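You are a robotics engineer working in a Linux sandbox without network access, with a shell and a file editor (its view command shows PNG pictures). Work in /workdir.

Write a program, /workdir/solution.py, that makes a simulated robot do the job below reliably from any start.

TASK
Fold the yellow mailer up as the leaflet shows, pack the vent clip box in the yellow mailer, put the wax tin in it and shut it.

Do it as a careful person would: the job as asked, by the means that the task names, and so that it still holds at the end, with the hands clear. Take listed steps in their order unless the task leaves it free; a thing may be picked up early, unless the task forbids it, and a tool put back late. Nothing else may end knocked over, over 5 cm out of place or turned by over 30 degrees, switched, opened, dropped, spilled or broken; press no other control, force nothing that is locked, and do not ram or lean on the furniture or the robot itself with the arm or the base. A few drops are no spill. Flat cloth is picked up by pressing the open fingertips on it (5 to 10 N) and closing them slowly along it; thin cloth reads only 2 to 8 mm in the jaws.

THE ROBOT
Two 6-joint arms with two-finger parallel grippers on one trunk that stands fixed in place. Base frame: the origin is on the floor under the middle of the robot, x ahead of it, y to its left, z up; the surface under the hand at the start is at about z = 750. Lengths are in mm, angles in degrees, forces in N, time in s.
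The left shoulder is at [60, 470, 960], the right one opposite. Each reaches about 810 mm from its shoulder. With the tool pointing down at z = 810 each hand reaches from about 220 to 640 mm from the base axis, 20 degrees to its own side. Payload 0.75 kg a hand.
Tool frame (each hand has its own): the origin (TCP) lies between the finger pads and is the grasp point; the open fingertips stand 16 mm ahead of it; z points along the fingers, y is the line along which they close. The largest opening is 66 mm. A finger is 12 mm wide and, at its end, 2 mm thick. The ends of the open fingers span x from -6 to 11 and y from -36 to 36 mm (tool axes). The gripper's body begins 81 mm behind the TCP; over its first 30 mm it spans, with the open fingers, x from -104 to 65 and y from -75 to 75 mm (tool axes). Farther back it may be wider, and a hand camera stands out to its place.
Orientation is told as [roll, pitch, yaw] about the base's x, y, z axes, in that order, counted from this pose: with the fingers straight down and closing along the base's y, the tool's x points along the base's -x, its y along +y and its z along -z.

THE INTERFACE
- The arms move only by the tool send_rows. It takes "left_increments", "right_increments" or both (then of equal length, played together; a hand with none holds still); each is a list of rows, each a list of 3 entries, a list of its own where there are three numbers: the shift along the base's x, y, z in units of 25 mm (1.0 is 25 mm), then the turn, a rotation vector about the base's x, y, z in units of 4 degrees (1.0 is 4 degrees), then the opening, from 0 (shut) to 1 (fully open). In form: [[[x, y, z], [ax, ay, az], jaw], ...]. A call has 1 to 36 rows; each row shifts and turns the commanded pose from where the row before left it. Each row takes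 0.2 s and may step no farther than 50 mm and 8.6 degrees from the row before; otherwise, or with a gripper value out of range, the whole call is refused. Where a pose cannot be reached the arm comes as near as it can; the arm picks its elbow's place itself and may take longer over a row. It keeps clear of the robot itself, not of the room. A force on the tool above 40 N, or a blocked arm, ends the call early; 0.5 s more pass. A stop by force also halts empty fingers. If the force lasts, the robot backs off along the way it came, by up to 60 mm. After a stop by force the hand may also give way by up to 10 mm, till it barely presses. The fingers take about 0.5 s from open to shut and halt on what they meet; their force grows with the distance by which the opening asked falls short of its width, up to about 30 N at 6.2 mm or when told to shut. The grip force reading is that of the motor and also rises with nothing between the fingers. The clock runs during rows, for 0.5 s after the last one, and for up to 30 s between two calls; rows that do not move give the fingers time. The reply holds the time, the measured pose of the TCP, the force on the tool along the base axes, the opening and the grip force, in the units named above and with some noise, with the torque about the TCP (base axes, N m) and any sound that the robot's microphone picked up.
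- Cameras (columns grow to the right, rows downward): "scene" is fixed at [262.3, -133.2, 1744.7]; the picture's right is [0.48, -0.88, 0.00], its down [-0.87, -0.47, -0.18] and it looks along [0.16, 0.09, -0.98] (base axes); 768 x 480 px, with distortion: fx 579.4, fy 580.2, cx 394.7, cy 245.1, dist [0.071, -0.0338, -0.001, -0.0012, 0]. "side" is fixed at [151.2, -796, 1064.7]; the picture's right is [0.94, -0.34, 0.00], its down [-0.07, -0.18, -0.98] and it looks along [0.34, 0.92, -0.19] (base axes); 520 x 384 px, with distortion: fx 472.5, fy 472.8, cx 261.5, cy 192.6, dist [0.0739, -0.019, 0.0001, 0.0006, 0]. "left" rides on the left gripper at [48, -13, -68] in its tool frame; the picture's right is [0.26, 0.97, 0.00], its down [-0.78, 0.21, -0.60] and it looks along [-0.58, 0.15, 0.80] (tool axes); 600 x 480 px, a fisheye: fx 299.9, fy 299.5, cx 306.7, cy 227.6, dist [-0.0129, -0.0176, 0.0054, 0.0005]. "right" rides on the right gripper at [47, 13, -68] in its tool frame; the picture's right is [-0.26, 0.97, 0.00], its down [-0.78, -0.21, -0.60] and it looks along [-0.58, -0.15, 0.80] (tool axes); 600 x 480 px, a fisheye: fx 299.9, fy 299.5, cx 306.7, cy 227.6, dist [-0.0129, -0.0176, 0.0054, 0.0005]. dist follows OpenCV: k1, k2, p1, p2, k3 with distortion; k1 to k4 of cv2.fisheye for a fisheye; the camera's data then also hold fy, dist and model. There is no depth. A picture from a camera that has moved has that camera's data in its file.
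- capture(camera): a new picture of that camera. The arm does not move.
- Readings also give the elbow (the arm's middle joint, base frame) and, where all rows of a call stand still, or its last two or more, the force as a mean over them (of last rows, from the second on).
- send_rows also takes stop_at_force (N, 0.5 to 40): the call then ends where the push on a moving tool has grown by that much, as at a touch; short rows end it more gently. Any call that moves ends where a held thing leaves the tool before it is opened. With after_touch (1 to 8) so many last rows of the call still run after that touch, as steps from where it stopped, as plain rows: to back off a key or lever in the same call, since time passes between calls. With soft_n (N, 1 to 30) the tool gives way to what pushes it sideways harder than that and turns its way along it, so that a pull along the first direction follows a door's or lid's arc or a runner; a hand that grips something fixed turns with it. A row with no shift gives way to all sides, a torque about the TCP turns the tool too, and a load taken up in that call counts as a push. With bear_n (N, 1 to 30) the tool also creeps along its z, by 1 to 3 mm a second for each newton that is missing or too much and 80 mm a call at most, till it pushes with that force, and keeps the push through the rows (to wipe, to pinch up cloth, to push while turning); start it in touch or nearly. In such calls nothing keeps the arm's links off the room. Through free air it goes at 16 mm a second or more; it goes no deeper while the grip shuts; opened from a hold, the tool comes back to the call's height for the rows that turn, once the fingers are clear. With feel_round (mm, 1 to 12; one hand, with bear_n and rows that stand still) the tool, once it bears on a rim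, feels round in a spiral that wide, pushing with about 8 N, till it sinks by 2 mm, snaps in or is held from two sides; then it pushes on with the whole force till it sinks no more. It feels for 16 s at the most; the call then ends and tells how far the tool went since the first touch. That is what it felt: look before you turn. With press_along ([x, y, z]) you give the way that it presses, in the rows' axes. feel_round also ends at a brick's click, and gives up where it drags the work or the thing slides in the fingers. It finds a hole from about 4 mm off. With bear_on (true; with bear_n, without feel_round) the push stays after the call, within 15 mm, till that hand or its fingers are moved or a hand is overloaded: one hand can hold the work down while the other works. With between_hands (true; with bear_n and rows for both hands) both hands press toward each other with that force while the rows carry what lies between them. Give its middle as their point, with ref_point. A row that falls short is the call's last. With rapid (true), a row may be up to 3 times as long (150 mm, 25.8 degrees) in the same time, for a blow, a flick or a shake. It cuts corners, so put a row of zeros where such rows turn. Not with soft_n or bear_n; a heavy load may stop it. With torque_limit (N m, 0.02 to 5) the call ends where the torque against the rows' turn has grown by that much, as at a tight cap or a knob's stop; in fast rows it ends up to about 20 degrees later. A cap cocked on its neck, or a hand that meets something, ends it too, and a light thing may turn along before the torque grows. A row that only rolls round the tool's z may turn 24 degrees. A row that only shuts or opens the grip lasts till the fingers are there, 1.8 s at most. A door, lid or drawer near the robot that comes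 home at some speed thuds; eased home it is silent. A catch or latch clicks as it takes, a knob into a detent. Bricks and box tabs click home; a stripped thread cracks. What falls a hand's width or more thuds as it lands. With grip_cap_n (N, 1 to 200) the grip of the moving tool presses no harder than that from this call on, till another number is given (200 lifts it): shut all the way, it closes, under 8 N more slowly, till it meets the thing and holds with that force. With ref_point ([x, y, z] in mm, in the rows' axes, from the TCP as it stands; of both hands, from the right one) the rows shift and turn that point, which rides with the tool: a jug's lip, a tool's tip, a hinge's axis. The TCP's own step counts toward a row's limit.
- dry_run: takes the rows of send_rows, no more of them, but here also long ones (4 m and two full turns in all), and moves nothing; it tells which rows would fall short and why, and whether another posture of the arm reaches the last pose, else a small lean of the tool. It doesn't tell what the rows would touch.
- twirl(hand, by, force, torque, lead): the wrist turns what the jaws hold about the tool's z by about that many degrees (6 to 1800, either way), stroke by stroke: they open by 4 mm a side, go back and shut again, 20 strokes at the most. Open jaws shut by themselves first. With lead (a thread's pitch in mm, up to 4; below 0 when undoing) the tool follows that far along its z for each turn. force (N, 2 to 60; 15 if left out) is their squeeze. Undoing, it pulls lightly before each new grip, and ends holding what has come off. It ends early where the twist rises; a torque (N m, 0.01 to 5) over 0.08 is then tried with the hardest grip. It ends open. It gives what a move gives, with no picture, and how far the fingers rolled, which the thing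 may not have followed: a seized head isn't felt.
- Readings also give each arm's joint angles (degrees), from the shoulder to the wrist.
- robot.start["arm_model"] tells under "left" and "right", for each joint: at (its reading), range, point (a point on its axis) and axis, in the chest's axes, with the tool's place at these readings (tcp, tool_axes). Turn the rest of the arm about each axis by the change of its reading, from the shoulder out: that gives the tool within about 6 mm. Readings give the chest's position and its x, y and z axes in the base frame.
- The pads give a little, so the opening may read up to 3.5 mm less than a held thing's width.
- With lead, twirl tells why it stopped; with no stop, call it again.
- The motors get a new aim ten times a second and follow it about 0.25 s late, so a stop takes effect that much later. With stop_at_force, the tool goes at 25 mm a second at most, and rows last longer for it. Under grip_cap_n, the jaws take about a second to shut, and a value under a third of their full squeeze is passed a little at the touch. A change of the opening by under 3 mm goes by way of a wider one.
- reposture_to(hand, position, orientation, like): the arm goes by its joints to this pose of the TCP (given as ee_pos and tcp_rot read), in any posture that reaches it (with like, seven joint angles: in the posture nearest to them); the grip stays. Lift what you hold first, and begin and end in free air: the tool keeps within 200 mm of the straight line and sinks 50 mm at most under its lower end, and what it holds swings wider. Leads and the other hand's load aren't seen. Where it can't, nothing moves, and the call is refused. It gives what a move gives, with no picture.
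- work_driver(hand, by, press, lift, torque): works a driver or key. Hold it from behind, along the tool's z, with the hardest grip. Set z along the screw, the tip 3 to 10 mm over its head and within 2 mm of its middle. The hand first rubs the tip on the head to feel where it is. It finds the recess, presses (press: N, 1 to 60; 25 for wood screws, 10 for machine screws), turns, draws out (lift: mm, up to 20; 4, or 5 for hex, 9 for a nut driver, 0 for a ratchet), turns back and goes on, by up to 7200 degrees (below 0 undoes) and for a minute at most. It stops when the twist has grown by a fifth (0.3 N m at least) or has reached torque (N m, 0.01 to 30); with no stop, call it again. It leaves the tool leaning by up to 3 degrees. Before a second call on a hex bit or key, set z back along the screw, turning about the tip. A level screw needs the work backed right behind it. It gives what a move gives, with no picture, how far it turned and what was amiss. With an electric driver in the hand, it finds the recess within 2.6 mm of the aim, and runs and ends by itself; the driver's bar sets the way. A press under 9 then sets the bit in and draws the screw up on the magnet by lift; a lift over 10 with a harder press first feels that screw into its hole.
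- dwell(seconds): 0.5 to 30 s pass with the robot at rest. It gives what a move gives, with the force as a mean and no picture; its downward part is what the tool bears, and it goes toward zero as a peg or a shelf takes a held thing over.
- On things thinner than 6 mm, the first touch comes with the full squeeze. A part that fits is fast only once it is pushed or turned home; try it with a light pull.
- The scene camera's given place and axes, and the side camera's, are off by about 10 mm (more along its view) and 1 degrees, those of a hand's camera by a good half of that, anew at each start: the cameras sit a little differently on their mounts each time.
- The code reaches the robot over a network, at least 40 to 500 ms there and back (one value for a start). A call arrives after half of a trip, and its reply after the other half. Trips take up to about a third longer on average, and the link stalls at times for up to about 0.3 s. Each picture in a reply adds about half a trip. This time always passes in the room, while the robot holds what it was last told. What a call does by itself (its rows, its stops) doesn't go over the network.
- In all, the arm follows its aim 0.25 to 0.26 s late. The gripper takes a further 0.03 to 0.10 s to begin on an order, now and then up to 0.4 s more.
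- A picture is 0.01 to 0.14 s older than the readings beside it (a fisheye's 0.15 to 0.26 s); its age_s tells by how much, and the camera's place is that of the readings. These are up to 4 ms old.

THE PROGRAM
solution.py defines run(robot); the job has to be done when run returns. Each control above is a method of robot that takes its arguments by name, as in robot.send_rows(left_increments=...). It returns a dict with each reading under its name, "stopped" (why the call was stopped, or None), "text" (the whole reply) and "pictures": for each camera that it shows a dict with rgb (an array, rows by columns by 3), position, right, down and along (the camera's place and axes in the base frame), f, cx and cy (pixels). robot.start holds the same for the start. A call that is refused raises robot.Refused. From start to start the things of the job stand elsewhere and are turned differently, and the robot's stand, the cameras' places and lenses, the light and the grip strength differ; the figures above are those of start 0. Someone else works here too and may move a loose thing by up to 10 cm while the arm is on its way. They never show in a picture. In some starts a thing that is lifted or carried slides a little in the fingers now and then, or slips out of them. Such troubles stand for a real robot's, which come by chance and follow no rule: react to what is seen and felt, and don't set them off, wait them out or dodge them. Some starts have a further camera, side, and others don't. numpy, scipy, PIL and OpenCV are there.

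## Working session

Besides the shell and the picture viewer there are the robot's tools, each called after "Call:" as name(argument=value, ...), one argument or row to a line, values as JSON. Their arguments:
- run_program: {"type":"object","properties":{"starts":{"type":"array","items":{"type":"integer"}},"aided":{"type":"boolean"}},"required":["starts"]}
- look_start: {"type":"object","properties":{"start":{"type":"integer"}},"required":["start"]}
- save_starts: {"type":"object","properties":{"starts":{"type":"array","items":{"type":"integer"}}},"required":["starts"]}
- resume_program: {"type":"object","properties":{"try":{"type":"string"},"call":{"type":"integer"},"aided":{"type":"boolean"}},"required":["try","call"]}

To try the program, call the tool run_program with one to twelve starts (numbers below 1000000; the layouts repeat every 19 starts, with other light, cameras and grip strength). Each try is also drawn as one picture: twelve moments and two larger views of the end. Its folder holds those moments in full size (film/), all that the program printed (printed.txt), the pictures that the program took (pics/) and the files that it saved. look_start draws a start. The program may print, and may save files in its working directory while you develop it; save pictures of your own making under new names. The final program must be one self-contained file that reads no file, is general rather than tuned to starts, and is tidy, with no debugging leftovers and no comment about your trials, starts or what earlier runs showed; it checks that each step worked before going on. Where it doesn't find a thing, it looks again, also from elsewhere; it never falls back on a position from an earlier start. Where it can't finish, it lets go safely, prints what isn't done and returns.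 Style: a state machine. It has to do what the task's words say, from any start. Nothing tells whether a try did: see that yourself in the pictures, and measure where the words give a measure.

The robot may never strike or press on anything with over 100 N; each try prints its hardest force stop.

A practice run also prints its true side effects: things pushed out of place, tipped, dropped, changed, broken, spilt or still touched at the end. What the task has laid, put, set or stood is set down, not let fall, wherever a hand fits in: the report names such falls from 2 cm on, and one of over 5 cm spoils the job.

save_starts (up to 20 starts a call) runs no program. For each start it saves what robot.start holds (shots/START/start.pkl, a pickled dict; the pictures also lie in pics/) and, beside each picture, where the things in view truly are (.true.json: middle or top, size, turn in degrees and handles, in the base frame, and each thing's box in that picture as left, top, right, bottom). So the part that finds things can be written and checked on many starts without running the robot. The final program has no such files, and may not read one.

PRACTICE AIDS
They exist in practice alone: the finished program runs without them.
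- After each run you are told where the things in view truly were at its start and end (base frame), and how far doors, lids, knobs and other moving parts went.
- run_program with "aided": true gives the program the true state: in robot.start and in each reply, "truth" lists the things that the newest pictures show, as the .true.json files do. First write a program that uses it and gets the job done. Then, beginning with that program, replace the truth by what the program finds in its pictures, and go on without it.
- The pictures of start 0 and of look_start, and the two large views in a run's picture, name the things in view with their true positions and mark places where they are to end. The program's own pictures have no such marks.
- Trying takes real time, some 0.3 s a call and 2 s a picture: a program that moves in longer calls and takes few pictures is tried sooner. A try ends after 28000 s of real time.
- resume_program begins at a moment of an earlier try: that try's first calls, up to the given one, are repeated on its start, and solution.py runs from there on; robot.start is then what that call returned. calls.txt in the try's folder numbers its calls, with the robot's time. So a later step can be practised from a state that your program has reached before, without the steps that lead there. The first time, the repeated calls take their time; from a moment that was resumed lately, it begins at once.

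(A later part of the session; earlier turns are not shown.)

```bash
cd /workdir && cat prog/74_carry.py prog/80_job.py
```

```text
# ---------------------------------------------------------------- carrying the two things

GRIP_HEIGHT = 7.0       # of the fingertips over the foot of a thing
JOINT_LOW, JOINT_HIGH = np.array([-170, -95, 8, -170, 14, -170]), np.array([170, 68, 160, 170, 120, 170])


class Packer(Folder):
    """Picking things up and setting them down."""

    def in_mailer(self, place):
        """A place on the table in the mailer's frame."""
        return flat_place(inverse(self.frame) @ flat_pose(*place))

    def is_inside(self, place):
        return (np.abs(self.in_mailer(place)[:2]) < (HALF_DEPTH, HALF_WIDTH)).all()

    def foot(self, place):
        return TABLE + CARD * self.is_inside(place)

    def arm_for(self, place):
        return self.left if place[1] > 0 else self.right

    def grip_for(self, arm, thing, place, frame, *starts):
        """The hand's place (x, y, yaw) for taking a thing, and how far the hand then keeps from the card (mm).

        The hand comes from beside the mailer, which stands at frame, or from any of the other starts.
        """
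        balls, path = hand_balls(arm, thing.gap), Path(arm, frame)

        def room(tool):
            above = lifted(tool, 100)
            outer = path.placed(beside(path.local(above)))
            poses = [lifted(tool, up) for up in (0, 15, 30, 50, 75)] + sweep(arm.hand, path.placed(GATE), outer)
            poses += [t for start in (outer, *starts) for t in sweep(arm.hand, start, above)]
            points = np.array([apply(inverse(frame) @ t, balls[:, :3]) for t in poses])
            return (card_distance(points, self.angles) - balls[:, 3])[points[..., 2] > 15].min()

        def rating(yaw):
            tool = packing((place[0], place[1], yaw), self.foot(place) + GRIP_HEIGHT)
            q, clear = usual_joints(arm.hand, tool), room(tool)
            strain = np.maximum(np.maximum(JOINT_LOW - q, q - JOINT_HIGH), 0).sum()
            strain += np.linalg.norm(tool_pose(arm.hand, q)[:3, 3] - tool[:3, 3])
            return abs(yaw + 10 * arm.side) + 25 * max(0, 12 - clear) + 30 * strain, yaw, clear

        yaws = range(-100, 101, 10) if thing.round else [place[2] + k * 180 for k in (-1, 0, 1)]
        _, yaw, clear = min(rating(yaw) for yaw in yaws if abs(yaw) <= 115)
        return np.r_[place[:2], yaw], clear

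    def is_crowded(self, thing, place, frame):
        """Whether a thing on the table lies too near to a mailer at frame for a hand to get at it."""
        return not self.is_inside(place) and self.grip_for(self.arm_for(place), thing, place, frame)[1] < 8

    def take(self, thing, arm, place):
        """Pick a thing up, after a last look from just above it."""
        body, gap = self.body, thing.gap
        for k in range(4):
            grip, clear = self.grip_for(arm, thing, place, self.frame, *([arm.aim] if k else []))
            if k and clear < 4 and not self.is_inside(place):
                self.withdraw(arm)
                raise Trouble('the %s now lies too near to the mailer' % thing.name)
            hold = packing(grip, self.foot(place) + GRIP_HEIGHT)
            hover = lifted(hold, 75 if self.is_inside(place) else 50)
            way = self.path(arm)
            above = way.local(lifted(hold, 100))
            if not k:
                way.swing(GATE, gap=FULL_GAP).swing(beside(above))
            body.move(way.swing(above).to(way.local(hover)), within=1.5)
            seen = self.spot(thing, arm, place, self.foot(place))
            if seen is None:
                self.withdraw(arm)
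                raise Trouble('the %s is no longer where it was' % thing.name)
            near, place = np.linalg.norm(seen[:2] - place[:2]) < 12 and abs(sin(seen[2] - place[2])) < 0.2, seen
            if near:
                break
        else:
            raise Trouble('the %s does not stay in its place' % thing.name)
        grip = np.r_[place[:2], grip[2] + (0 if thing.round else (place[2] - grip[2] + 90) % 180 - 90)]
        hold = packing(grip, self.foot(place) + GRIP_HEIGHT)
        body.move(Path(arm).to(lifted(hold, 22), gap=gap, speed=12), within=1.5)
        body.move(Path(arm).to(hold, speed=6))
        self.carried = (thing, arm, hold)
        body.send(Path(arm).to(gap=thing.width - 2, rows=2).to(gap=0).wait(2))
        self.see('held', a=arm)
        self.check_load()

    def check_load(self):
        thing, arm, _ = self.carried
        if not thing.width - 6 < arm.width < thing.width + 3:
            raise Trouble('the %s is not in the fingers' % thing.name)

    def carry(self, path, within=None):
        self.body.move(path, within=within)
        self.check_load()

    def set_down(self, put):
        thing, arm, _ = self.carried
        self.carry(Path(arm).to(lifted(put, 9), speed=10), within=1.5)
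        self.body.send(Path(arm).to(put, push=(0, 0, -2), speed=3).wait(1))
        self.see('put', a=arm)
        self.body.send(Path(arm).to(gap=thing.width + 6, push=NO_PUSH).wait(3))
        self.carried = None
        self.body.move(Path(arm).to(lifted(put, 25), speed=8).to(lifted(put, 75), speed=14).to(gap=FULL_GAP))

    def put_back(self):
        """Break off carrying: a thing that is still in the fingers goes back to where it was taken."""
        thing, arm, hold = self.carried
        self.holding.pop(arm.hand, None)
        self.body.move(Path(arm).by((0, 0, max(0, hold[2, 3] + 80 - arm.aim[2, 3])), speed=10))
        if arm.width > thing.width - 6:
            way = self.path(arm)
            above = way.local(lifted(hold, 80))
            if apart(way.here, above)[0] > 100:
                way = self.to_gate(arm).swing(beside(above))
            self.body.move(way.swing(above))
            self.set_down(hold)
        else:
            self.carried = None
        self.withdraw(arm)

    def to_gate(self, arm):
        """The way up from where a hand is, and out round the mailer to its side."""
        way = self.path(arm)
        way.by((0, 0, max(0, 112 - way.here[2, 3])), speed=12)
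        return way.swing(beside(way.here)).swing(GATE)

    def withdraw(self, arm):
        self.body.move(self.to_gate(arm).swing(REST, gap=FULL_GAP))

    def move_aside(self, thing, place, spot):
        arm = self.arm_for(place)
        self.take(thing, arm, place)
        put = packing(np.r_[spot, -10 * arm.side], TABLE + GRIP_HEIGHT)
        self.carry(Path(arm).by((0, 0, 20), speed=8))
        way = Path(arm).swing(lifted(put, 20))
        way.steps = [(lifted(t, put[2, 3] + 20 - t[2, 3]), gap, push) for t, gap, push in way.steps]
        self.carry(way)
        self.set_down(put)
        self.withdraw(arm)

    def put_in(self, thing, place):
        """Carry a thing to its berth in the mailer, and give the place where it is then seen."""
        arm = self.arm_for((0, thing.berth) if self.is_inside(place) else place)
        self.take(thing, arm, place)
        self.carry(Path(arm).by((0, 0, 75), speed=12) if self.is_inside(place) else self.to_gate(arm))
        over = packing((3, thing.berth, 0), 88)
        self.carry(Path(arm).to(self.frame @ moved((-15, 0, 0), over)).wait(1))
        self.holding[arm.hand] = 'thing'
        self.look()
        del self.holding[arm.hand]
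        tips = apply(arm.tool, (FINGER_X, 0, TIP))
        held = self.spot(thing, arm, tips, tips[2] - GRIP_HEIGHT, 70, 0.55)
        ahead = 0 if held is None else np.clip((held[:2] - tips[:2]) @ self.frame[:2, 0], -12, 12)
        self.note('ahead', ahead)
        put = self.frame @ packing((3 - ahead, thing.berth, 0), CARD + GRIP_HEIGHT + 1)
        self.carry(Path(arm).to(lifted(put, 75), speed=12), within=1.5)
        self.set_down(put)
        place = self.spot(thing, arm, put[:2, 3], TABLE + CARD, 80)
        self.body.move(Path(arm).by((-20, 0, 10)))
        self.body.move(self.path(arm).to(GATE).swing(REST))
        return place


# ---------------------------------------------------------------- the job as a state machine

# The room on the table that the hands need round the mailer while they fold it.
HAND_ROOM = np.array(mirrored([(-130, 260), (-45, 360), (25, 360), (90, 265), (130, 200), (175, 150), (255, 100)]))
STEPS = {'survey': 'finding the mailer', 'make_room': 'making room', 'place_blank': 'placing the blank',
         'lift_front': 'creasing the front wall', 'lift_back': 'creasing the back wall',
         'stand_front': 'standing the front wall up', 'stand_back': 'standing the back wall up',
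         'right_ears': 'folding the right ears', 'left_ears': 'folding the left ears',
         'left_side': 'folding the left side', 'right_side': 'folding the right side',
         'pack_box': 'packing the vent clip box', 'pack_tin': 'packing the wax tin',
         'right_wing': 'folding the right wing', 'left_wing': 'folding the left wing',
         'fold_tuck': 'folding the tuck', 'shut_lid': 'shutting the lid', 'retire': 'taking the hands away'}


class Job(Packer):
    """Each state does a step, checks it and returns the next state, or itself for another try."""
    TRIES = 6

    def __init__(self, robot):
        super().__init__(robot)
        self.state, self.tries, self.upset = 'survey', Counter(), False
        self.places = {}

    def run(self):
        while self.state != 'done':
            self.tries[self.state] += 1
            if self.tries[self.state] > self.TRIES:
                return self.give_up()
            self.enter()
            try:
                if self.upset:
                    self.recover()
                self.state = getattr(self, self.state)()
            except Trouble as trouble:
                print('While %s: %s.' % (STEPS[self.state], trouble))
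                self.upset = True
        print('The mailer is folded, packed and shut.')

    def enter(self): pass

    def get_clear(self):
        """From wherever a step broke off: set down what is carried, let go and take the hands clear."""
        if self.frame is None:
            return self.park()
        if self.carried:
            self.put_back()
        for arm in sorted(self.arms, key=lambda arm: self.holding.get(arm.hand) not in (None, 'loose side')):
            if arm.hand not in self.holding:
                self.back_off(arm)
                self.body.unwind(arm)
            self.let_go(arm)

    def recover(self):
        self.get_clear()
        if self.frame is not None:
            self.slack.update({name: 25 for name in self.slack if name not in self.locked})
            self.look()
        self.upset = False

    def give_up(self):
        try:
            self.get_clear()
        except Trouble as trouble:
            print('While letting go: %s.' % trouble)
        names = list(STEPS)
        print('Not done: %s.' % ', '.join(STEPS[name] for name in names[names.index(self.state):]))

    def survey(self):
        self.calibrate()
        return 'make_room'

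    def needed_room(self, *frames):
        """For each cell of the table, its distance from where the hands work and the blank lies at these frames."""
        shapes = [(self.home, HAND_ROOM)] + [(frame, BLANK) for frame in frames]
        outlines = [apply(frame, np.c_[shape, np.zeros(len(shape))]) for frame, shape in shapes]
        return self.table.distance(self.table.covered(outlines))

    def set_aside(self, thing, place, needed):
        """Move a thing to a free spot behind the mailer on its own side."""
        table = self.table
        others = [other.corners(flat_pose(*at)) for other, at in self.places.items() if other is not thing]
        room = np.minimum(needed - 10, table.distance(~table.bare | table.covered(others)) - 12)
        spots = np.argwhere(room > thing.radius - 6) * table.CELL + (WORKSPACE[0], WORKSPACE[2])
        if not len(spots):
            raise Trouble('there is no room for the %s' % thing.name)
        best = apply(self.home, (205, 215 * np.sign(place[1]), 0))[:2]
        spot = spots[np.linalg.norm(spots - best, axis=1).argmin()]
        self.note('aside', thing.name, place, spot)
        self.move_aside(thing, place, spot)

    def make_room(self):
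        """Set the two things aside where the blank or the hands would run into them."""
        needed = self.needed_room(*(between(self.frame, self.home, t) for t in np.linspace(0, 1, 12)))
        self.places = {thing: self.find(thing) for thing in (BOX, TIN)}
        for thing, place in self.places.items():
            self.table.bare |= self.table.covered([thing.corners(flat_pose(*place), 1.4)]) > 0
        for thing, place in self.places.items():
            if needed[tuple(self.table.cells(place))] < thing.radius:
                self.set_aside(thing, place, needed)
                return 'make_room'
        return 'place_blank'

    def misplaced(self):
        return (np.abs(flat_place(inverse(self.home) @ self.frame)) > (2.8, 12, 1.8)).any()

    def place_blank(self):
        self.drag_blank()
        self.look()
        return 'place_blank' if self.misplaced() else 'lift_front'

    def lift_front(self):
        self.hook_front(3 + 2 * self.tries['lift_front'])
        self.rest(self.right)
        self.look()
        if self.angles['front'] > 20:
            return 'lift_back'
        self.let_go(self.left)
        self.look()
        return 'place_blank' if self.misplaced() else 'lift_front'

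    def lift_back(self):
        self.crease_back()
        self.look()
        if self.angles['back'] > 25:
            return 'stand_front'
        self.let_go(self.left)
        return 'lift_back'

    def stand_front(self):
        self.hold_flap(self.left, 29)
        self.bend_front(144 + 2 * self.tries['stand_front'])
        self.rest(self.right)
        self.look()
        return 'stand_back' if self.angles['front'] > 72 else 'stand_front'

    def stand_back(self):
        self.hold_flap(self.left, 29)
        self.bend_back(144 + 2 * self.tries['stand_back'])
        self.rest(self.right)
        self.look()
        return 'right_ears' if self.angles['back'] > 70 else 'stand_back'

    def ears_in(self, arm):
        def standing_out():
            return [wall for wall in ('front', 'back') if self.angles['%s %s ear' % (arm.hand, wall)] < 76]

        self.hold_flap(self.other(arm), 23)
        if arm.hand in self.holding:
            self.let_go(arm)
        if standing_out():
            self.fold_ear(arm, standing_out()[0])
        self.rest(arm)
        self.look()
        return not standing_out()

    def right_ears(self):
        return 'left_ears' if self.ears_in(self.right) else 'right_ears'

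    def left_ears(self):
        return 'left_side' if self.ears_in(self.left) else 'left_ears'

    def side_up(self, arm):
        """Whether this side stands doubled; it then holds its ears and both walls fast."""
        outer, top, inner = (self.angles[arm.hand + part] for part in (' outer', ' top', ' inner'))
        if abs(outer - 90) > 14 or top + inner < 150:
            return False
        fixed = {**side_angles(arm.hand, *DOUBLED), arm.hand + ' front ear': 90, arm.hand + ' back ear': 90}
        self.angles.update(fixed)
        self.slack = {name: slack for name, slack in self.slack.items() if name not in fixed}
        self.slack.update(front=3, back=3)
        self.locked = ('front', 'back')
        return True

    def left_side(self):
        if self.side_up(self.left):
            return 'right_side'
        if self.holding:
            self.let_go(self.right)
            self.look()
        if not self.is_raised('left'):
            self.raise_flap(self.left)
            self.look()
            return 'left_side'
        self.clamp_ears(self.right)
        self.roll_side(self.left)
        self.let_go(*self.arms)
        self.expect({'right front ear': 85, 'right back ear': 85}, 8)
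        self.expect({'front': 84, 'back': 82}, 8)
        self.look()
        return 'left_side'

    def right_side(self):
        if self.side_up(self.right):
            return 'pack_box'
        self.hold_side(self.left)
        if not self.is_raised('right'):
            self.get_under_flap(self.right)
        self.bear_on_side(self.left)
        self.roll_side(self.right)
        self.let_go(*self.arms)
        self.look()
        return 'right_side'

    def keep_in_place(self, back):
        """The mailer creeps as it is worked on. If it has gone far, slide it to so many mm behind its place."""
        goal = moved((back, 0, 0), self.home)
        if not self.holding and (np.abs(flat_place(inverse(goal) @ self.frame)) > (18, 25, 9)).any():
            self.slide_box(goal)
            self.look()

    def make_way(self, thing, place):
        """Slide the mailer away from a thing that lies too near to it, and set the thing aside."""
        if self.is_crowded(thing, place, self.frame):
            goals = [moved((0, -distance * self.arm_for(place).side, 0), self.home) for distance in (40, 70, 100, 120)]
            clear = next((k for k in range(3) if not self.is_crowded(thing, place, goals[k])), 2)
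            self.slide_box(goals[clear + 1])
            self.look()
        self.set_aside(thing, place, self.needed_room(self.home))

    def pack(self, thing):
        place = self.find(thing)
        if self.is_crowded(thing, place, self.home) or self.is_crowded(thing, place, self.frame):
            self.make_way(thing, place)
            return False
        if not self.is_inside(place):
            self.keep_in_place(0)
        place = self.put_in(thing, place)
        self.look()
        if place is None:
            return False
        corners = thing.corners(inverse(self.frame) @ flat_pose(*place))
        self.note('packed', self.in_mailer(place))
        return corners[:, 0].min() > -39 and np.abs(corners[:, 1]).max() < 74

    def pack_box(self):
        return 'pack_tin' if self.pack(BOX) else 'pack_box'

    def pack_tin(self):
        return 'right_wing' if self.pack(TIN) else 'pack_tin'

    def wing_in(self, arm):
        name = arm.hand + ' wing'
        if self.angles[name] < 80:
            self.keep_in_place(15)
            self.hold_lid(self.other(arm))
            self.look()
            self.fold_wing(arm)
            self.rest(arm)
            self.look()
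        return self.angles[name] >= 80

    def right_wing(self):
        if not self.wing_in(self.right):
            return 'right_wing'
        self.let_go(self.left)
        self.look()
        return 'left_wing'

    def left_wing(self):
        return 'fold_tuck' if self.wing_in(self.left) else 'left_wing'

    def fold_tuck(self):
        if self.angles['tuck'] > 35:
            return 'shut_lid'
        self.keep_in_place(15)
        self.hold_lid(self.right)
        self.crease_tuck(self.right)
        self.rest(self.right)
        self.look()
        return 'fold_tuck'

    def shut_lid(self):
        lid = self.angles['lid'] + self.angles['back'] - 90
        if lid > 84 and self.angles['front'] > 84:
            return 'retire'
        self.keep_in_place(15)
        self.hold_box(self.left)
        if lid < 68:
            self.enter_tuck(self.right)
        self.press_lid(self.right)
        self.let_go(*self.arms, place=LID_VIEW)
        self.look()
        return 'shut_lid'

    def retire(self):
        self.park()
        return 'done'


def run(robot):
    Job(robot).run()
```

```bash
cd /workdir && cat prog/50_motion.py prog/47_things.py; cat devwrap.py; cat n5.py; cat fake.py
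```

```text
# ---------------------------------------------------------------- moving the arms

FULL_GAP = 66.0
NO_PUSH = (0, 0, 0)
MIRROR = np.diag([1.0, -1.0, 1.0, 1.0])
SAG = np.array([0, 0.148, 0.125, 0.5, 0.45, 0.3])          # degrees per N m of weight
PLAY = np.array([0.15, 0.19, 0.15, 0.14, 0.17, 0.08])      # degrees a joint trails by friction
PLAY_BY_LOAD = np.array([0, 0.078, 0.07, 0.1, 0.2, 0])
STIFFNESS = np.array([1.5, 4.6, 4.0, 0.5, 1.5, 0.5])       # N m per degree


class Trouble(Exception):
    """A step could not be done."""


class Refusal(Trouble):
    """The robot would not make a move."""


class Arm:
    """One arm: its true pose from the readings, and commands that make up for sag and friction."""

    def __init__(self, hand, reply):
        self.hand = hand
        self.side = SIDE[hand]
        self.bias = np.zeros(6)
        self.mount = NOMINAL_MOUNT[hand]
        self.gap = FULL_GAP
        self.read(reply)
        self.reset()

    def read(self, reply):
        near = np.delete(np.array(reply[self.hand + '_joint angles'], float), 2)
        self.q = solve_joints(self.hand, reading_pose(reply, self.hand), near)
        self.width = reply[self.hand + '_width']
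        self.grip = reply[self.hand + '_grasp_force']
        self.force = np.array(reply[self.hand + '_ft_force'], float)

    def reset(self):
        self.goal = self.q.copy()
        self.trail = np.zeros(6)
        self.push = np.zeros(3)
        self.sent = self.command(self.q, self.trail, self.push)

    @property
    def tool(self):
        return tool_pose(self.hand, self.q + self.bias)

    @property
    def aim(self):
        return tool_pose(self.hand, self.goal + self.bias)

    @property
    def lag(self):
        return np.linalg.norm(self.tool[:3, 3] - self.aim[:3, 3])

    @property
    def camera(self):
        return self.tool @ self.mount

    def command(self, q, trail, push):
        weight = weight_torques(self.hand, q)
        torque = jacobian(self.hand, q)[:3].T @ push * (0.18 / math.pi)
        return q + SAG * weight + trail * (PLAY + PLAY_BY_LOAD * np.abs(weight)) + torque / STIFFNESS

    def rows(self, steps, free):
        """Rows for steps of (true pose, gap in mm, push in N)."""
        rows = []
        last = self.q if free else self.goal
        before = tool_pose(self.hand, self.sent)
        for target, self.gap, self.push in steps:
            self.goal = solve_joints(self.hand, target, self.goal + self.bias) - self.bias
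            self.trail = np.clip(self.trail + (self.goal - last) / 0.12, -1, 1)
            last = self.goal
            self.sent = self.command(self.goal, self.trail, self.push)
            after = tool_pose(self.hand, self.sent)
            excess = max(np.divide(apart(before, after), (45, 8)))
            if excess > 1:
                after = between(before, after, 1 / excess)
                self.sent = solve_joints(self.hand, after, self.sent)
            rows.append([((after[:3, 3] - before[:3, 3]) / 25).tolist(),
                         (to_rotvec(after[:3, :3] @ before[:3, :3].T) / 4).tolist(),
                         float(np.clip(self.gap / FULL_GAP, 0, 1))])
            before = after
        return rows

    def learn(self):
        """After a move through free air, what is left of the error is put down to the command."""
        self.sent = self.sent + 0.7 * (self.q - self.goal)


class Path:
    """Steps for one arm, one for each row, built up from where the arm was last sent.

    With a frame, poses and pushes are given in it, written for the right hand and mirrored for the left.
    """

    def __init__(self, arm, frame=None):
        self.arm = arm
        self.flip = MIRROR if frame is not None and arm.side > 0 else np.eye(4)
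        self.frame = np.eye(4) if frame is None else frame @ self.flip
        self.end, self.gap, self.push = arm.aim, arm.gap, arm.push
        self.steps = []

    def placed(self, local):
        return self.frame @ local @ self.flip

    def local(self, placed):
        return inverse(self.frame) @ placed @ self.flip

    @property
    def here(self):
        return self.local(self.end)

    @property
    def reached(self):
        return self.local(self.arm.tool)

    def to(self, target=None, gap=None, push=None, speed=25.0, rows=1):
        target = self.end if target is None else self.placed(target)
        gap = self.gap if gap is None else gap
        push = self.push if push is None else self.frame[:3, :3] @ np.asarray(push, float)
        length, angle = apart(self.end, target)
        count = max(rows, math.ceil(length / speed), math.ceil(angle / min(5.5, 1.0 + speed / 2)))
        for k in range(1, count + 1):
            t = k / count
            self.steps.append((between(self.end, target, t), self.gap + (gap - self.gap) * t,
                               self.push + (push - self.push) * t))
        self.end, self.gap, self.push = target, gap, push
        return self

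    def swing(self, target, gap=None):
        """Go to a pose joint by joint."""
        poses = sweep(self.arm.hand, self.end, self.placed(target))
        return self.through(map(self.local, poses), gap=gap, push=NO_PUSH, speed=30)

    def by(self, shift, **options):
        return self.to(pose(None, shift) @ self.here, **options)

    def through(self, targets, **options):
        for target in targets:
            self.to(target, **options)
        return self

    def wait(self, rows):
        self.steps += [(self.end, self.gap, self.push)] * rows
        return self


class Body:
    """The robot's two arms and its cameras."""

    def __init__(self, robot):
        self.robot = robot
        self.arms = {hand: Arm(hand, robot.start) for hand in HANDS}
        self.heard = ''

    def read(self, reply):
        self.heard += reply['text']
        for arm in self.arms.values():
            arm.read(reply)

    def send(self, *paths, free=False):
        """Play the paths together. Free paths touch nothing, so their errors can be learnt from."""
        count = max(len(path.steps) for path in paths)
        arms = [path.wait(count - len(path.steps)).arm for path in paths]
        first = 0
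        while first < count:
            before = [dict(vars(arm)) for arm in arms]
            rows = {path.arm.hand + '_increments': path.arm.rows(path.steps[first:first + 36], free and first == 0)
                    for path in paths}
            try:
                reply = self.robot.send_rows(**rows)
            except self.robot.Refused as refusal:
                for arm, state in zip(arms, before):
                    vars(arm).update(state)
                raise Refusal('a move was refused (%s)' % refusal)
            self.read(reply)
            short = max(map(float, re.findall(r'short by ([\d.]+) mm', reply['text'])), default=0.0)
            if reply['stopped'] or short > 6 or max(arm.lag for arm in arms) > (25 if free else 60):
                for arm in arms:
                    arm.reset()
                if 'left the tool' not in (reply['stopped'] or ''):
                    raise Trouble('a move was stopped' if reply['stopped'] else 'a hand did not get there')
                first += max(1, int(re.search(r'row (\d+)', reply['stopped']).group(1)))
            else:
                first += 36
        for arm in arms if free else ():
            arm.learn()

    def reaches(self, path):
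        """Whether the arm could follow the start of a path, also if that lay a little nearer to the robot."""
        steps = [(pose(None, (-3, 0, 0)) @ target, gap, push) for target, gap, push in path.steps[:36]]
        rows = copy.copy(path.arm).rows(steps, False)
        return 'fall short' not in self.robot.dry_run(**{path.arm.hand + '_increments': rows})['text']

    def unwind(self, arm):
        """If the wrist has flipped over, take the arm back to its usual posture, high above the table."""
        if np.abs(arm.q - usual_joints(arm.hand, tool_pose(arm.hand, arm.q))).max() > 45:
            position = [330, 300 * arm.side, 1080]
            like = np.insert(usual_joints(arm.hand, pose(DOWN, position)), 2, 0).tolist()
            try:
                self.read(self.robot.reposture_to(hand=arm.hand, position=position, orientation=[0, 0, 0], like=like))
            except self.robot.Refused as refusal:
                raise Refusal('a move was refused (%s)' % refusal)
            arm.reset()

    def move(self, *paths, within=None):
        """Move through free air, and if asked settle to within so many mm."""
        self.send(*(path.wait(1) for path in paths), free=True)
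        for _ in range(3 if within else 0):
            late = [path.arm for path in paths if path.arm.lag > within]
            if late:
                self.send(*(Path(arm).wait(2) for arm in late), free=True)

    def dwell(self, seconds):
        self.read(self.robot.dwell(seconds=seconds))

    def picture(self, camera):
        return self.robot.capture(camera=camera)['pictures'][camera]


# ---------------------------------------------------------------- the table and the two things to pack

THICKNESS = 17.0


def closed(mask, radius):
    return cv2.morphologyEx(np.float32(mask), cv2.MORPH_CLOSE, disc(radius))


class Thing:
    """A thing to pack: its outline, its width in the grip, its berth across the mailer and its least match."""

    def __init__(self, name, outline, width, berth, least):
        self.name, self.outline = name, np.array(outline, float)
        self.width, self.berth, self.least = width, berth, least
        self.round, self.gap = len(outline) > 4, min(66.0, width + 16)
        self.radius = np.linalg.norm(self.outline, axis=1).max()

    def corners(self, frame, scale=1.0):
        return apply(frame, np.c_[scale * self.outline, np.zeros(len(self.outline))])

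    def showing(self, rgb):
        """Where a top view has the thing's colours: the tin's red, or the box's black round its yellow print."""
        r, g, b = rgb.transpose(2, 0, 1)
        if self.round:
            return closed((r > 1.9 * g + 5) & (g < 1.5 * b + 10), 8)
        pure, value = purity(rgb), rgb.max(2) / np.percentile(rgb.max(2), 85)
        black = (value < 0.45) & (pure < 0.36) & (r < 1.9 * g + 5)
        table = np.percentile(np.clip(pure[value > 0.6], 0, 0.2), 60)
        plain = black | (pure < 0.5 * table) & (closed(black, 20) > 0)
        whole = np.maximum(plain, closed(plain, 7) * cv2.dilate(np.float32(pure > 0.3), disc(3)))
        return closed(whole, 2) * (0.5 + 0.5 * cv2.dilate(whole * (pure > 0.4), disc(22)))

    def find(self, picture, camera, box, foot, hidden=None, least=None):
        """The thing's place (x, y, yaw) within box with its foot at this height, or None."""
        lens, cell, height = Lens(picture), 1.5, foot + THICKNESS - 5
        known = np.ones(picture['rgb'].shape[:2], np.float32) if hidden is None else 1 - hidden
        known = top_view(lens, camera, known, box, height, cell)
        rgb = top_view(lens, camera, smoothed(picture, 0.5), box, height, cell)
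        rgb[known < 0.99] = np.percentile(rgb[known >= 0.99], 80, axis=0)
        seen = self.showing(rgb) * known + 0.35 * (1 - known)
        place, score = match_outline(seen, box, cell, self.outline, [0] if self.round else range(-90, 90, 2), 7)
        self.score = score
        return place if score > (least or self.least) else None


BOX = Thing('vent clip box', mirrored([(-35, 23), (35, 23)]), 46, 31, 0.67)
TIN = Thing('wax tin', [27 * turn(Z, angle)[:2, 0] for angle in range(0, 360, 10)], 54, -27, 0.78)


def around(point, reach):
    return (point[0] - reach, point[0] + reach, point[1] - reach, point[1] + reach)


def finger_mask(picture, mount, gap):
    """Where a hand's own fingers, and the dark rim of its lens, are in its picture."""
    lens = Lens(picture)
    rows, columns = np.indices(picture['rgb'].shape[:2])
    mask = (np.hypot(columns - lens.c[0], rows - lens.c[1]) > 300).astype(np.float32)
    for side in (1, -1):
        for back in range(0, 72, 6):
            corners = np.r_[finger_section(gap, side, back), finger_section(gap, side, back + 6)]
            cv2.fillConvexPoly(mask, cv2.convexHull(lens.project(apply(inverse(mount), corners)).astype(np.int32)), 1.0)
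    return cv2.dilate(mask, disc(4))


class Table:
    """The table as the scene camera shows it: its front edge and the room that is free on it."""
    CELL = 2.0

    def __init__(self, picture, camera, frame):
        rgb = top_view(Lens(picture), camera, smoothed(picture, 0.5), WORKSPACE, TABLE, self.CELL)
        pure, value = purity(rgb), rgb.max(2)
        blank = self.covered([apply(frame, np.c_[BLANK, np.zeros(len(BLANK))])[:, :2]])
        beside = (cv2.dilate(blank, disc(12)) > cv2.dilate(blank, disc(4)))
        level = np.median(value[beside])
        self.bare = (np.abs(pure - np.median(pure[beside])) < 0.07) & (value > 0.55 * level)
        self.bare |= cv2.dilate(blank, disc(4)) > 0
        edges = []
        for column in range(120, 360):
            v = value[10:80, column]
            drop = (v[4:] - v[:-4]) / (v[4:] + 1)
            steps = np.flatnonzero((drop[1:-1] > 0.1) & (drop[1:-1] >= drop[:-2]) & (drop[1:-1] > drop[2:])) + 1
            k = steps[-1] if len(steps) else None
            if k and self.bare[k + 14:80, column].all() and not blank[k + 6:k + 18, column].any():
                a, b, c = drop[k - 1:k + 2]
                edges.append(WORKSPACE[0] + (k + 12 + 0.5 * (a - c) / (a - 2 * b + c)) * self.CELL)
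        self.edge = np.median(edges) if len(edges) > 20 else None

    def cells(self, points):
        return np.round((np.asarray(points)[..., :2] - (WORKSPACE[0], WORKSPACE[2])) / self.CELL).astype(np.int32)

    def covered(self, outlines):
        mask = np.zeros(self.cells((WORKSPACE[1], WORKSPACE[3])), np.uint8)
        for outline in outlines:
            cv2.fillPoly(mask, [self.cells(outline)[:, ::-1].copy()], 1)
        return mask

    def distance(self, taken):
        """For each cell, the distance in mm to the nearest that is taken."""
        return cv2.distanceTransform((taken == 0).astype(np.uint8), cv2.DIST_L2, 5) * self.CELL


# ---------------------------------------------------------------- dev wrapper
import pickle, base64, zlib, time, sys, types, traceback
_m=types.ModuleType('sol'); sys.modules['sol']=_m
def _reg():
    for n,c in list(globals().items()):
        if isinstance(c,type) and c.__module__ in('<run_path>','__main__','sol'): c.__module__='sol'; setattr(_m,n,c)
_logf=open('log.txt','w')
_print=print
def print(*a,**k): _print(*a,**k,file=_logf,flush=True)
np.set_printoptions(precision=1, suppress=True, linewidth=200)
#TRUTH
class Spy:
    def __init__(self, robot, calls=0, truth=None):
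        self.r=robot; self.start=robot.start; self.Refused=robot.Refused; self.calls=calls; self.truth=truth or {}; self.log=[]; self.fresh={}; self.t=0; self.note(robot.start); self.pics=[]
    def note(self,r):
        self.t=r.get('time',self.t)
        if r.get('pictures'): self.fresh={t['name']:t for t in r.get('truth') or []}; self.truth.update(self.fresh)
    def send_rows(self,**k):
        r=self.r.send_rows(**k); self.calls+=1; self.note(r)
        self.log.append((self.calls,k,{a:b for a,b in r.items() if a not in('pictures','text','truth')}))
        known=('time','left_','right_','chest','left joints','right joints','stops so far')
        for l in r['text'].split('\n'):
            if not l.startswith(known): print('   !',self.calls,l[:200])
        return r
    def capture(self,camera):
        r=self.r.capture(camera=camera); self.calls+=1; self.note(r); self.pics.append((self.calls,camera,dict(self.truth),self.fresh)); return r
    def dry_run(self,**k):
        r=self.r.dry_run(**k); self.calls+=1; return r
    def dwell(self,**k):
        r=self.r.dwell(**k); self.calls+=1; self.note(r); return r
    def state(self,n=1):
        fresh={}
        for p in self.pics[-n:]: fresh.update(p[3])
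        if 'yellow mailer' not in self.truth: return None
        x,ang=truth_state(self.truth,fresh,True); return x,ang,{TNAME.get(n[14:]) for n in fresh}
def rl(v): return '['+' '.join('%.0f'%a for a in v)+']'
class Dev(Job):
    off=None; n=0
    def enter(s):
        spy=s.body.robot; s.n+=1; _reg(); s.body.robot=None; c=s.carried
        s.carried=c and (c[0].name,)+c[1:]
        pickle.dump((spy.calls,s,spy.truth),open('state_%d.pkl'%s.n,'wb')); s.body.robot=spy; s.carried=c
        print('==',s.n,s.state,'call',spy.calls,'t%.0f'%spy.t)
        pickle.dump(REC,open('rec.pkl','wb'))
        if s.state in STOP or s.n>=LIMIT[0]: raise SystemExit
    def note(s,*w): print('  ',*w)
    def true_frame(s,x):
        if s.off is None: s.off=s.frame@inverse(flat_pose(*x[:3])); print('   off',s.frame[:2,3]-x[:2],'edge %.0f'%s.table.edge,'blank',rl(x[:3]))
        return s.off@flat_pose(*x[:3])
    def calibrate(s):
        Job.calibrate(s); st=s.body.robot.state()
        if st: s.true_frame(st[0])
    def seen(s,fit):
        spy=s.body.robot; st=spy.state(3); F,A=fit.state(fit.x)
        REC.append(dict(kind='look',call=spy.calls,state=s.state,cameras=[v.camera for v in fit.views],frame=s.frame,angles=dict(s.angles),slack=dict(s.slack),x=fit.x,truth=st and (s.true_frame(st[0]),st[1],st[2])))
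        o='   look%d %.2f/%d %s'%(spy.calls,fit.share,fit.count,rl(flat_place(inverse(s.home)@F)))
        if st:
            e=flat_place(inverse(s.true_frame(st[0]))@F); o+=' e'+rl(e) if np.abs(e).max()>1.5 else ''
            o+=' TILT'+rl(st[0][3:]) if np.abs(st[0][3:]).max()>2 else ''
        for n in CREASES:
            t=st[1].get(n,0) if st else A[n]; big=abs(A[n]-t)>(4 if n in st[2] else 999) if st else False
            if s.slack.get(n,0)>6 and not(n[-3:] in('top','ner','ter') and abs(A[n]-90)<12) or big or (n in('front','back') and s.slack.get(n,0)>3): o+=' %s %.0f'%(SHORT[n],A[n])+('(%.0f%s)'%(t,'' if n in st[2] else '?') if big else '')
        print(o)
    def spotted(s,thing,place,camera):
        spy=s.body.robot; t=spy.fresh.get(thing.name); o='   spot%d %s %s %s %.2f'%(spy.calls,thing.name[-3:],camera,None if place is None else rl(place),thing.score); tp=None
        if t and s.off is not None:
            tp=flat_place(s.off@flat_pose(*t['centre'][:2],t['yaw'])); o+=' true'+rl(np.r_[tp[:2],t['centre'][2],(tp[2]+90)%180-90])
        arm=s.body.arms.get(camera); REC.append(dict(kind='spot',call=spy.calls,thing=thing.name,cam=camera,camera=arm.camera if arm else s.scene,mount=arm and arm.mount,width=arm and arm.width,true=tp,place=place)); print(o)
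    def see(s,label,*cams,a=None,y=0):
        spy=s.body.robot; o='   %-9s %s F%s w%.1f'%(label,rl(apply(inverse(s.frame)@a.tool,(FINGER_X,y,TIP))),rl(a.force),a.width)
        if spy.truth:
            for c in (cams if PICS else ())+('scene',): s.body.picture(c)
            x,ang,fr=spy.state(); e=flat_place(inverse(s.frame)@s.true_frame(x)); o+=' @%d'%spy.calls+(' M'+rl(e) if np.abs(e).max()>2 else '')
            o+=' TILT'+rl(x[3:]) if np.abs(x[3:]).max()>2 else ''
            o+=''.join(' %s%s %.0f'%(SHORT[n],'' if n in fr else '?',ang.get(n,0)) for n in CREASES if n in fr and abs(ang.get(n,0)-s.angles[n])>4 or n in ALSO.get(label.split()[0],'').replace('$',a.hand).split(','))
        print(o)
REC=[]
ALSO=dict.fromkeys(('in','stroked','rolled','90'),'front,back,$ top'); ALSO['squared']='front,back,lid'; ALSO['sq']='lid,tuck'
def run(robot):
    _reg()
    if BLOB:
        calls,job,truth=pickle.loads(zlib.decompress(base64.b64decode(BLOB[min(BLOB,key=lambda t:abs(t-robot.start['time']))]))); job.body.robot=Spy(robot,calls,truth); job.tries[job.state]-=1; job.n-=1
        if job.carried: job.carried=(BOX if job.carried[0]==BOX.name else TIN,)+job.carried[1:]
    else: job=Dev(Spy(robot))
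    LIMIT[0]+=job.n
    send=Body.send
    def logged(self,*paths,free=False):
        n=max(len(p.steps) for p in paths)
        if job.frame is not None:
            rec=dict(kind='path',call=self.robot.calls+1,label=job.state,free=free,frame=job.frame,angles=dict(job.angles),q={h:a.q for h,a in self.arms.items()},steps={h:[(a.aim,a.gap)]*n for h,a in self.arms.items()},moving=[p.arm.hand for p in paths])
            for p in paths: p.wait(n-len(p.steps)); rec['steps'][p.arm.hand]=[x[:2] for x in p.steps]
            REC.append(rec)
        send(self,*paths,free=free)
    Body.send=logged
    try: job.run()
    except SystemExit: pass
    except Exception: print(traceback.format_exc())
    print('end t%.0f'%job.body.robot.t); pickle.dump(REC,open('rec.pkl','wb')); pickle.dump(job.body.robot.log,open('moves.pkl','wb'))
import sys; sys.argv=['x','0']
exec(open('fake.py').read().split("if __name__")[0])
def at(state,y,**ang):
    j=FJ((350,y,0),(555,y+215,-10),(555,y-215,0)); j.state=state
    for h in HANDS: j.angles.update({**side_angles(h,*DOUBLED),h+' front ear':90,h+' back ear':90})
    j.angles.update(front=86,back=84,**{k.replace('_',' '):v for k,v in ang.items()}); j.rest(*j.arms); REC.clear(); return j
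for y in (-10,30):
    for u,kw in ((-30,dict(tuck=50,left_wing=95,right_wing=95)),(-45,dict(lid=25,tuck=78,left_wing=95,right_wing=95)),(-5,{})):
        print('shove back',y,u); j=at('shut_lid',y,**kw); j.frame=flat_pose(350+u,y,-4); j.keep_in_place(15); report(REC)
    print('lid at +22',y); j=at('right_wing',y); j.frame=flat_pose(372,y,0); j.run(); report(REC)
    for arm in (0,1):
        print('aside',y,arm); j=at('pack_box',y); j.slide_box(moved((0,120*(2*arm-1),0),j.home)); j.keep_in_place(0); report(REC)
j=at('pack_box',0)
for th,sg in ((BOX,1),(TIN,-1)):
  for yaw in ((-10,40,85,-55) if th is BOX else (0,)):
    print(th.name,yaw)
    for u in (210,170,130,100,70):
        t=time.time(); print(u,' '.join('%4.0f/%3.0f'%(g[2],c) for v in (90,120,150,180,210,250) for g,c in [j.grip_for(j.arm_for((0,sg)),th,np.array([350+u,sg*v,yaw]),j.frame)]),'%.2fs'%((time.time()-t)/6))
# fake.py x y [x y ...]: play the job with a perfect robot, check joints and clearances
exec(open('pg.py').read())
np.set_printoptions(precision=0,suppress=True)
class FR:
    class Refused(Exception): pass
    start=pickle.load(open('shots/14/start.pkl','rb'))
REC=[]
class FB(Body):
    def send(self,*paths,free=False):
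        n=max(len(p.steps) for p in paths); job=self.job
        rec=dict(label=job.state+'/'+[f.function for f in inspect.stack() if f.function not in('send','move','carry')][0],free=free,frame=job.frame,angles=dict(job.angles),q={h:a.q for h,a in self.arms.items()},steps={h:[(a.aim,a.gap)]*n for h,a in self.arms.items()},moving=[p.arm.hand for p in paths])
        for p in paths:
            p.wait(n-len(p.steps)); a=p.arm; rec['steps'][a.hand]=[x[:2] for x in p.steps]
            for r in a.rows(p.steps,False):
                if np.linalg.norm(r[0])>1.95 or np.linalg.norm(r[1])>2.1: print('BIG ROW',rec['label'],np.linalg.norm(r[0]),np.linalg.norm(r[1]))
            a.q=a.goal.copy(); a.width=max(a.gap,9 if "seat" in rec["label"] else 2) if not job.carried else job.carried[0].width
        REC.append(rec); self.t+=n*.2+.8*math.ceil(n/36)
    def dwell(self,s): self.t+=s
    def reaches(self,p): return True
    def unwind(self,a): pass
import inspect
class FJ(Job):
    def __init__(s,blank,box,tin):
        super().__init__(FR); s.body.__class__=FB; s.body.job=s; s.body.t=0; s.frame=flat_pose(*blank); s.home=flat_pose(350,np.clip(blank[1],-25,30),0); s.where={BOX:np.array(box,float),TIN:np.array(tin,float)}; s.state='place_blank'; s.looks=0; s.park()
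    def enter(s): print(s.state,end=" ")
    def look(s): s.looks+=1; s.body.t+=1.5
    def seat_tabs(s,arm): s.body.heard='click'*(s.tries[s.state]>1+(s.state=="left_side")); arm.width=9; return Job.seat_tabs(s,arm)
    def find(s,t): return s.where[t]
    def spot(s,t,arm,near,*a,**k): return np.r_[near[:2],s.where[t][2]] if not s.is_inside(np.r_[near[:2],0]) else np.r_[apply(s.frame,(3,t.berth,0))[:2],0]
def report(REC,near=6,low=None):
    for rec in REC:
        for h in rec['moving']:
            st=rec['steps'][h]; oh=[x for x in HANDS if x!=h][0]; worst={}; q=rec['q'][h]; q5=999; bad=''; reach=0
            for k,(T,g) in enumerate(st):
                q,txt=joints(h,T,q); q5=min(q5,abs(q[4])); reach=max(reach,np.linalg.norm(T[:3,3]-199.7*T[:3,2]-(60,470*SIDE[h],960)))
                if '!!' in txt: bad=txt
                if k%2 and k<len(st)-1 or k and np.allclose(T,st[k-1][0]): continue
                if low is not None: low.append((rec['label'],np.concatenate([apply(inverse(rec['frame'])@T,x[2]) for x in hulls(h,g).values()])))
                oT,og=rec['steps'][oh][k]
                for d,p,t in gclear(h,T,g,rec['frame'],rec['angles'],(oh,oT,og) if np.linalg.norm(oT[:3,3]-T[:3,3])<300 else None,near+10):
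                    card=not t.startswith(('table','stand','other'))
                    if d>near and not t.startswith('other'): continue
                    if not rec['free'] and (card or p in('f+','f-') and t=='table'): continue
                    if card and p in('f+','f-') and k<3: continue
                    key=(p,t.split('[')[0])
                    if d<worst.get(key,(99,))[0]: worst[key]=(d,k)
            o=['%s-%s %.0f@%d/%d'%(*a,d,k,len(st)) for a,(d,k) in sorted(worst.items(),key=lambda x:x[1])[:3]]
            if o or bad or q5<14 or reach>592: print('  %s %s:'%(rec['label'],h[0]),'; '.join(o),bad,'q5=%.0f'%q5 if q5<14 else '','reach %.0f'%reach if reach>592 else '')
if __name__=='__main__':
    y=float(sys.argv[1]); j=FJ((370,y,0),(555,y+215,-10),(555,y-215,0)); j.run(); print('t',j.body.t,'looks',j.looks,'calls',len(REC))
    low=[]; report(REC,low=low); pickle.dump(low,open('low.pkl','wb'))
```

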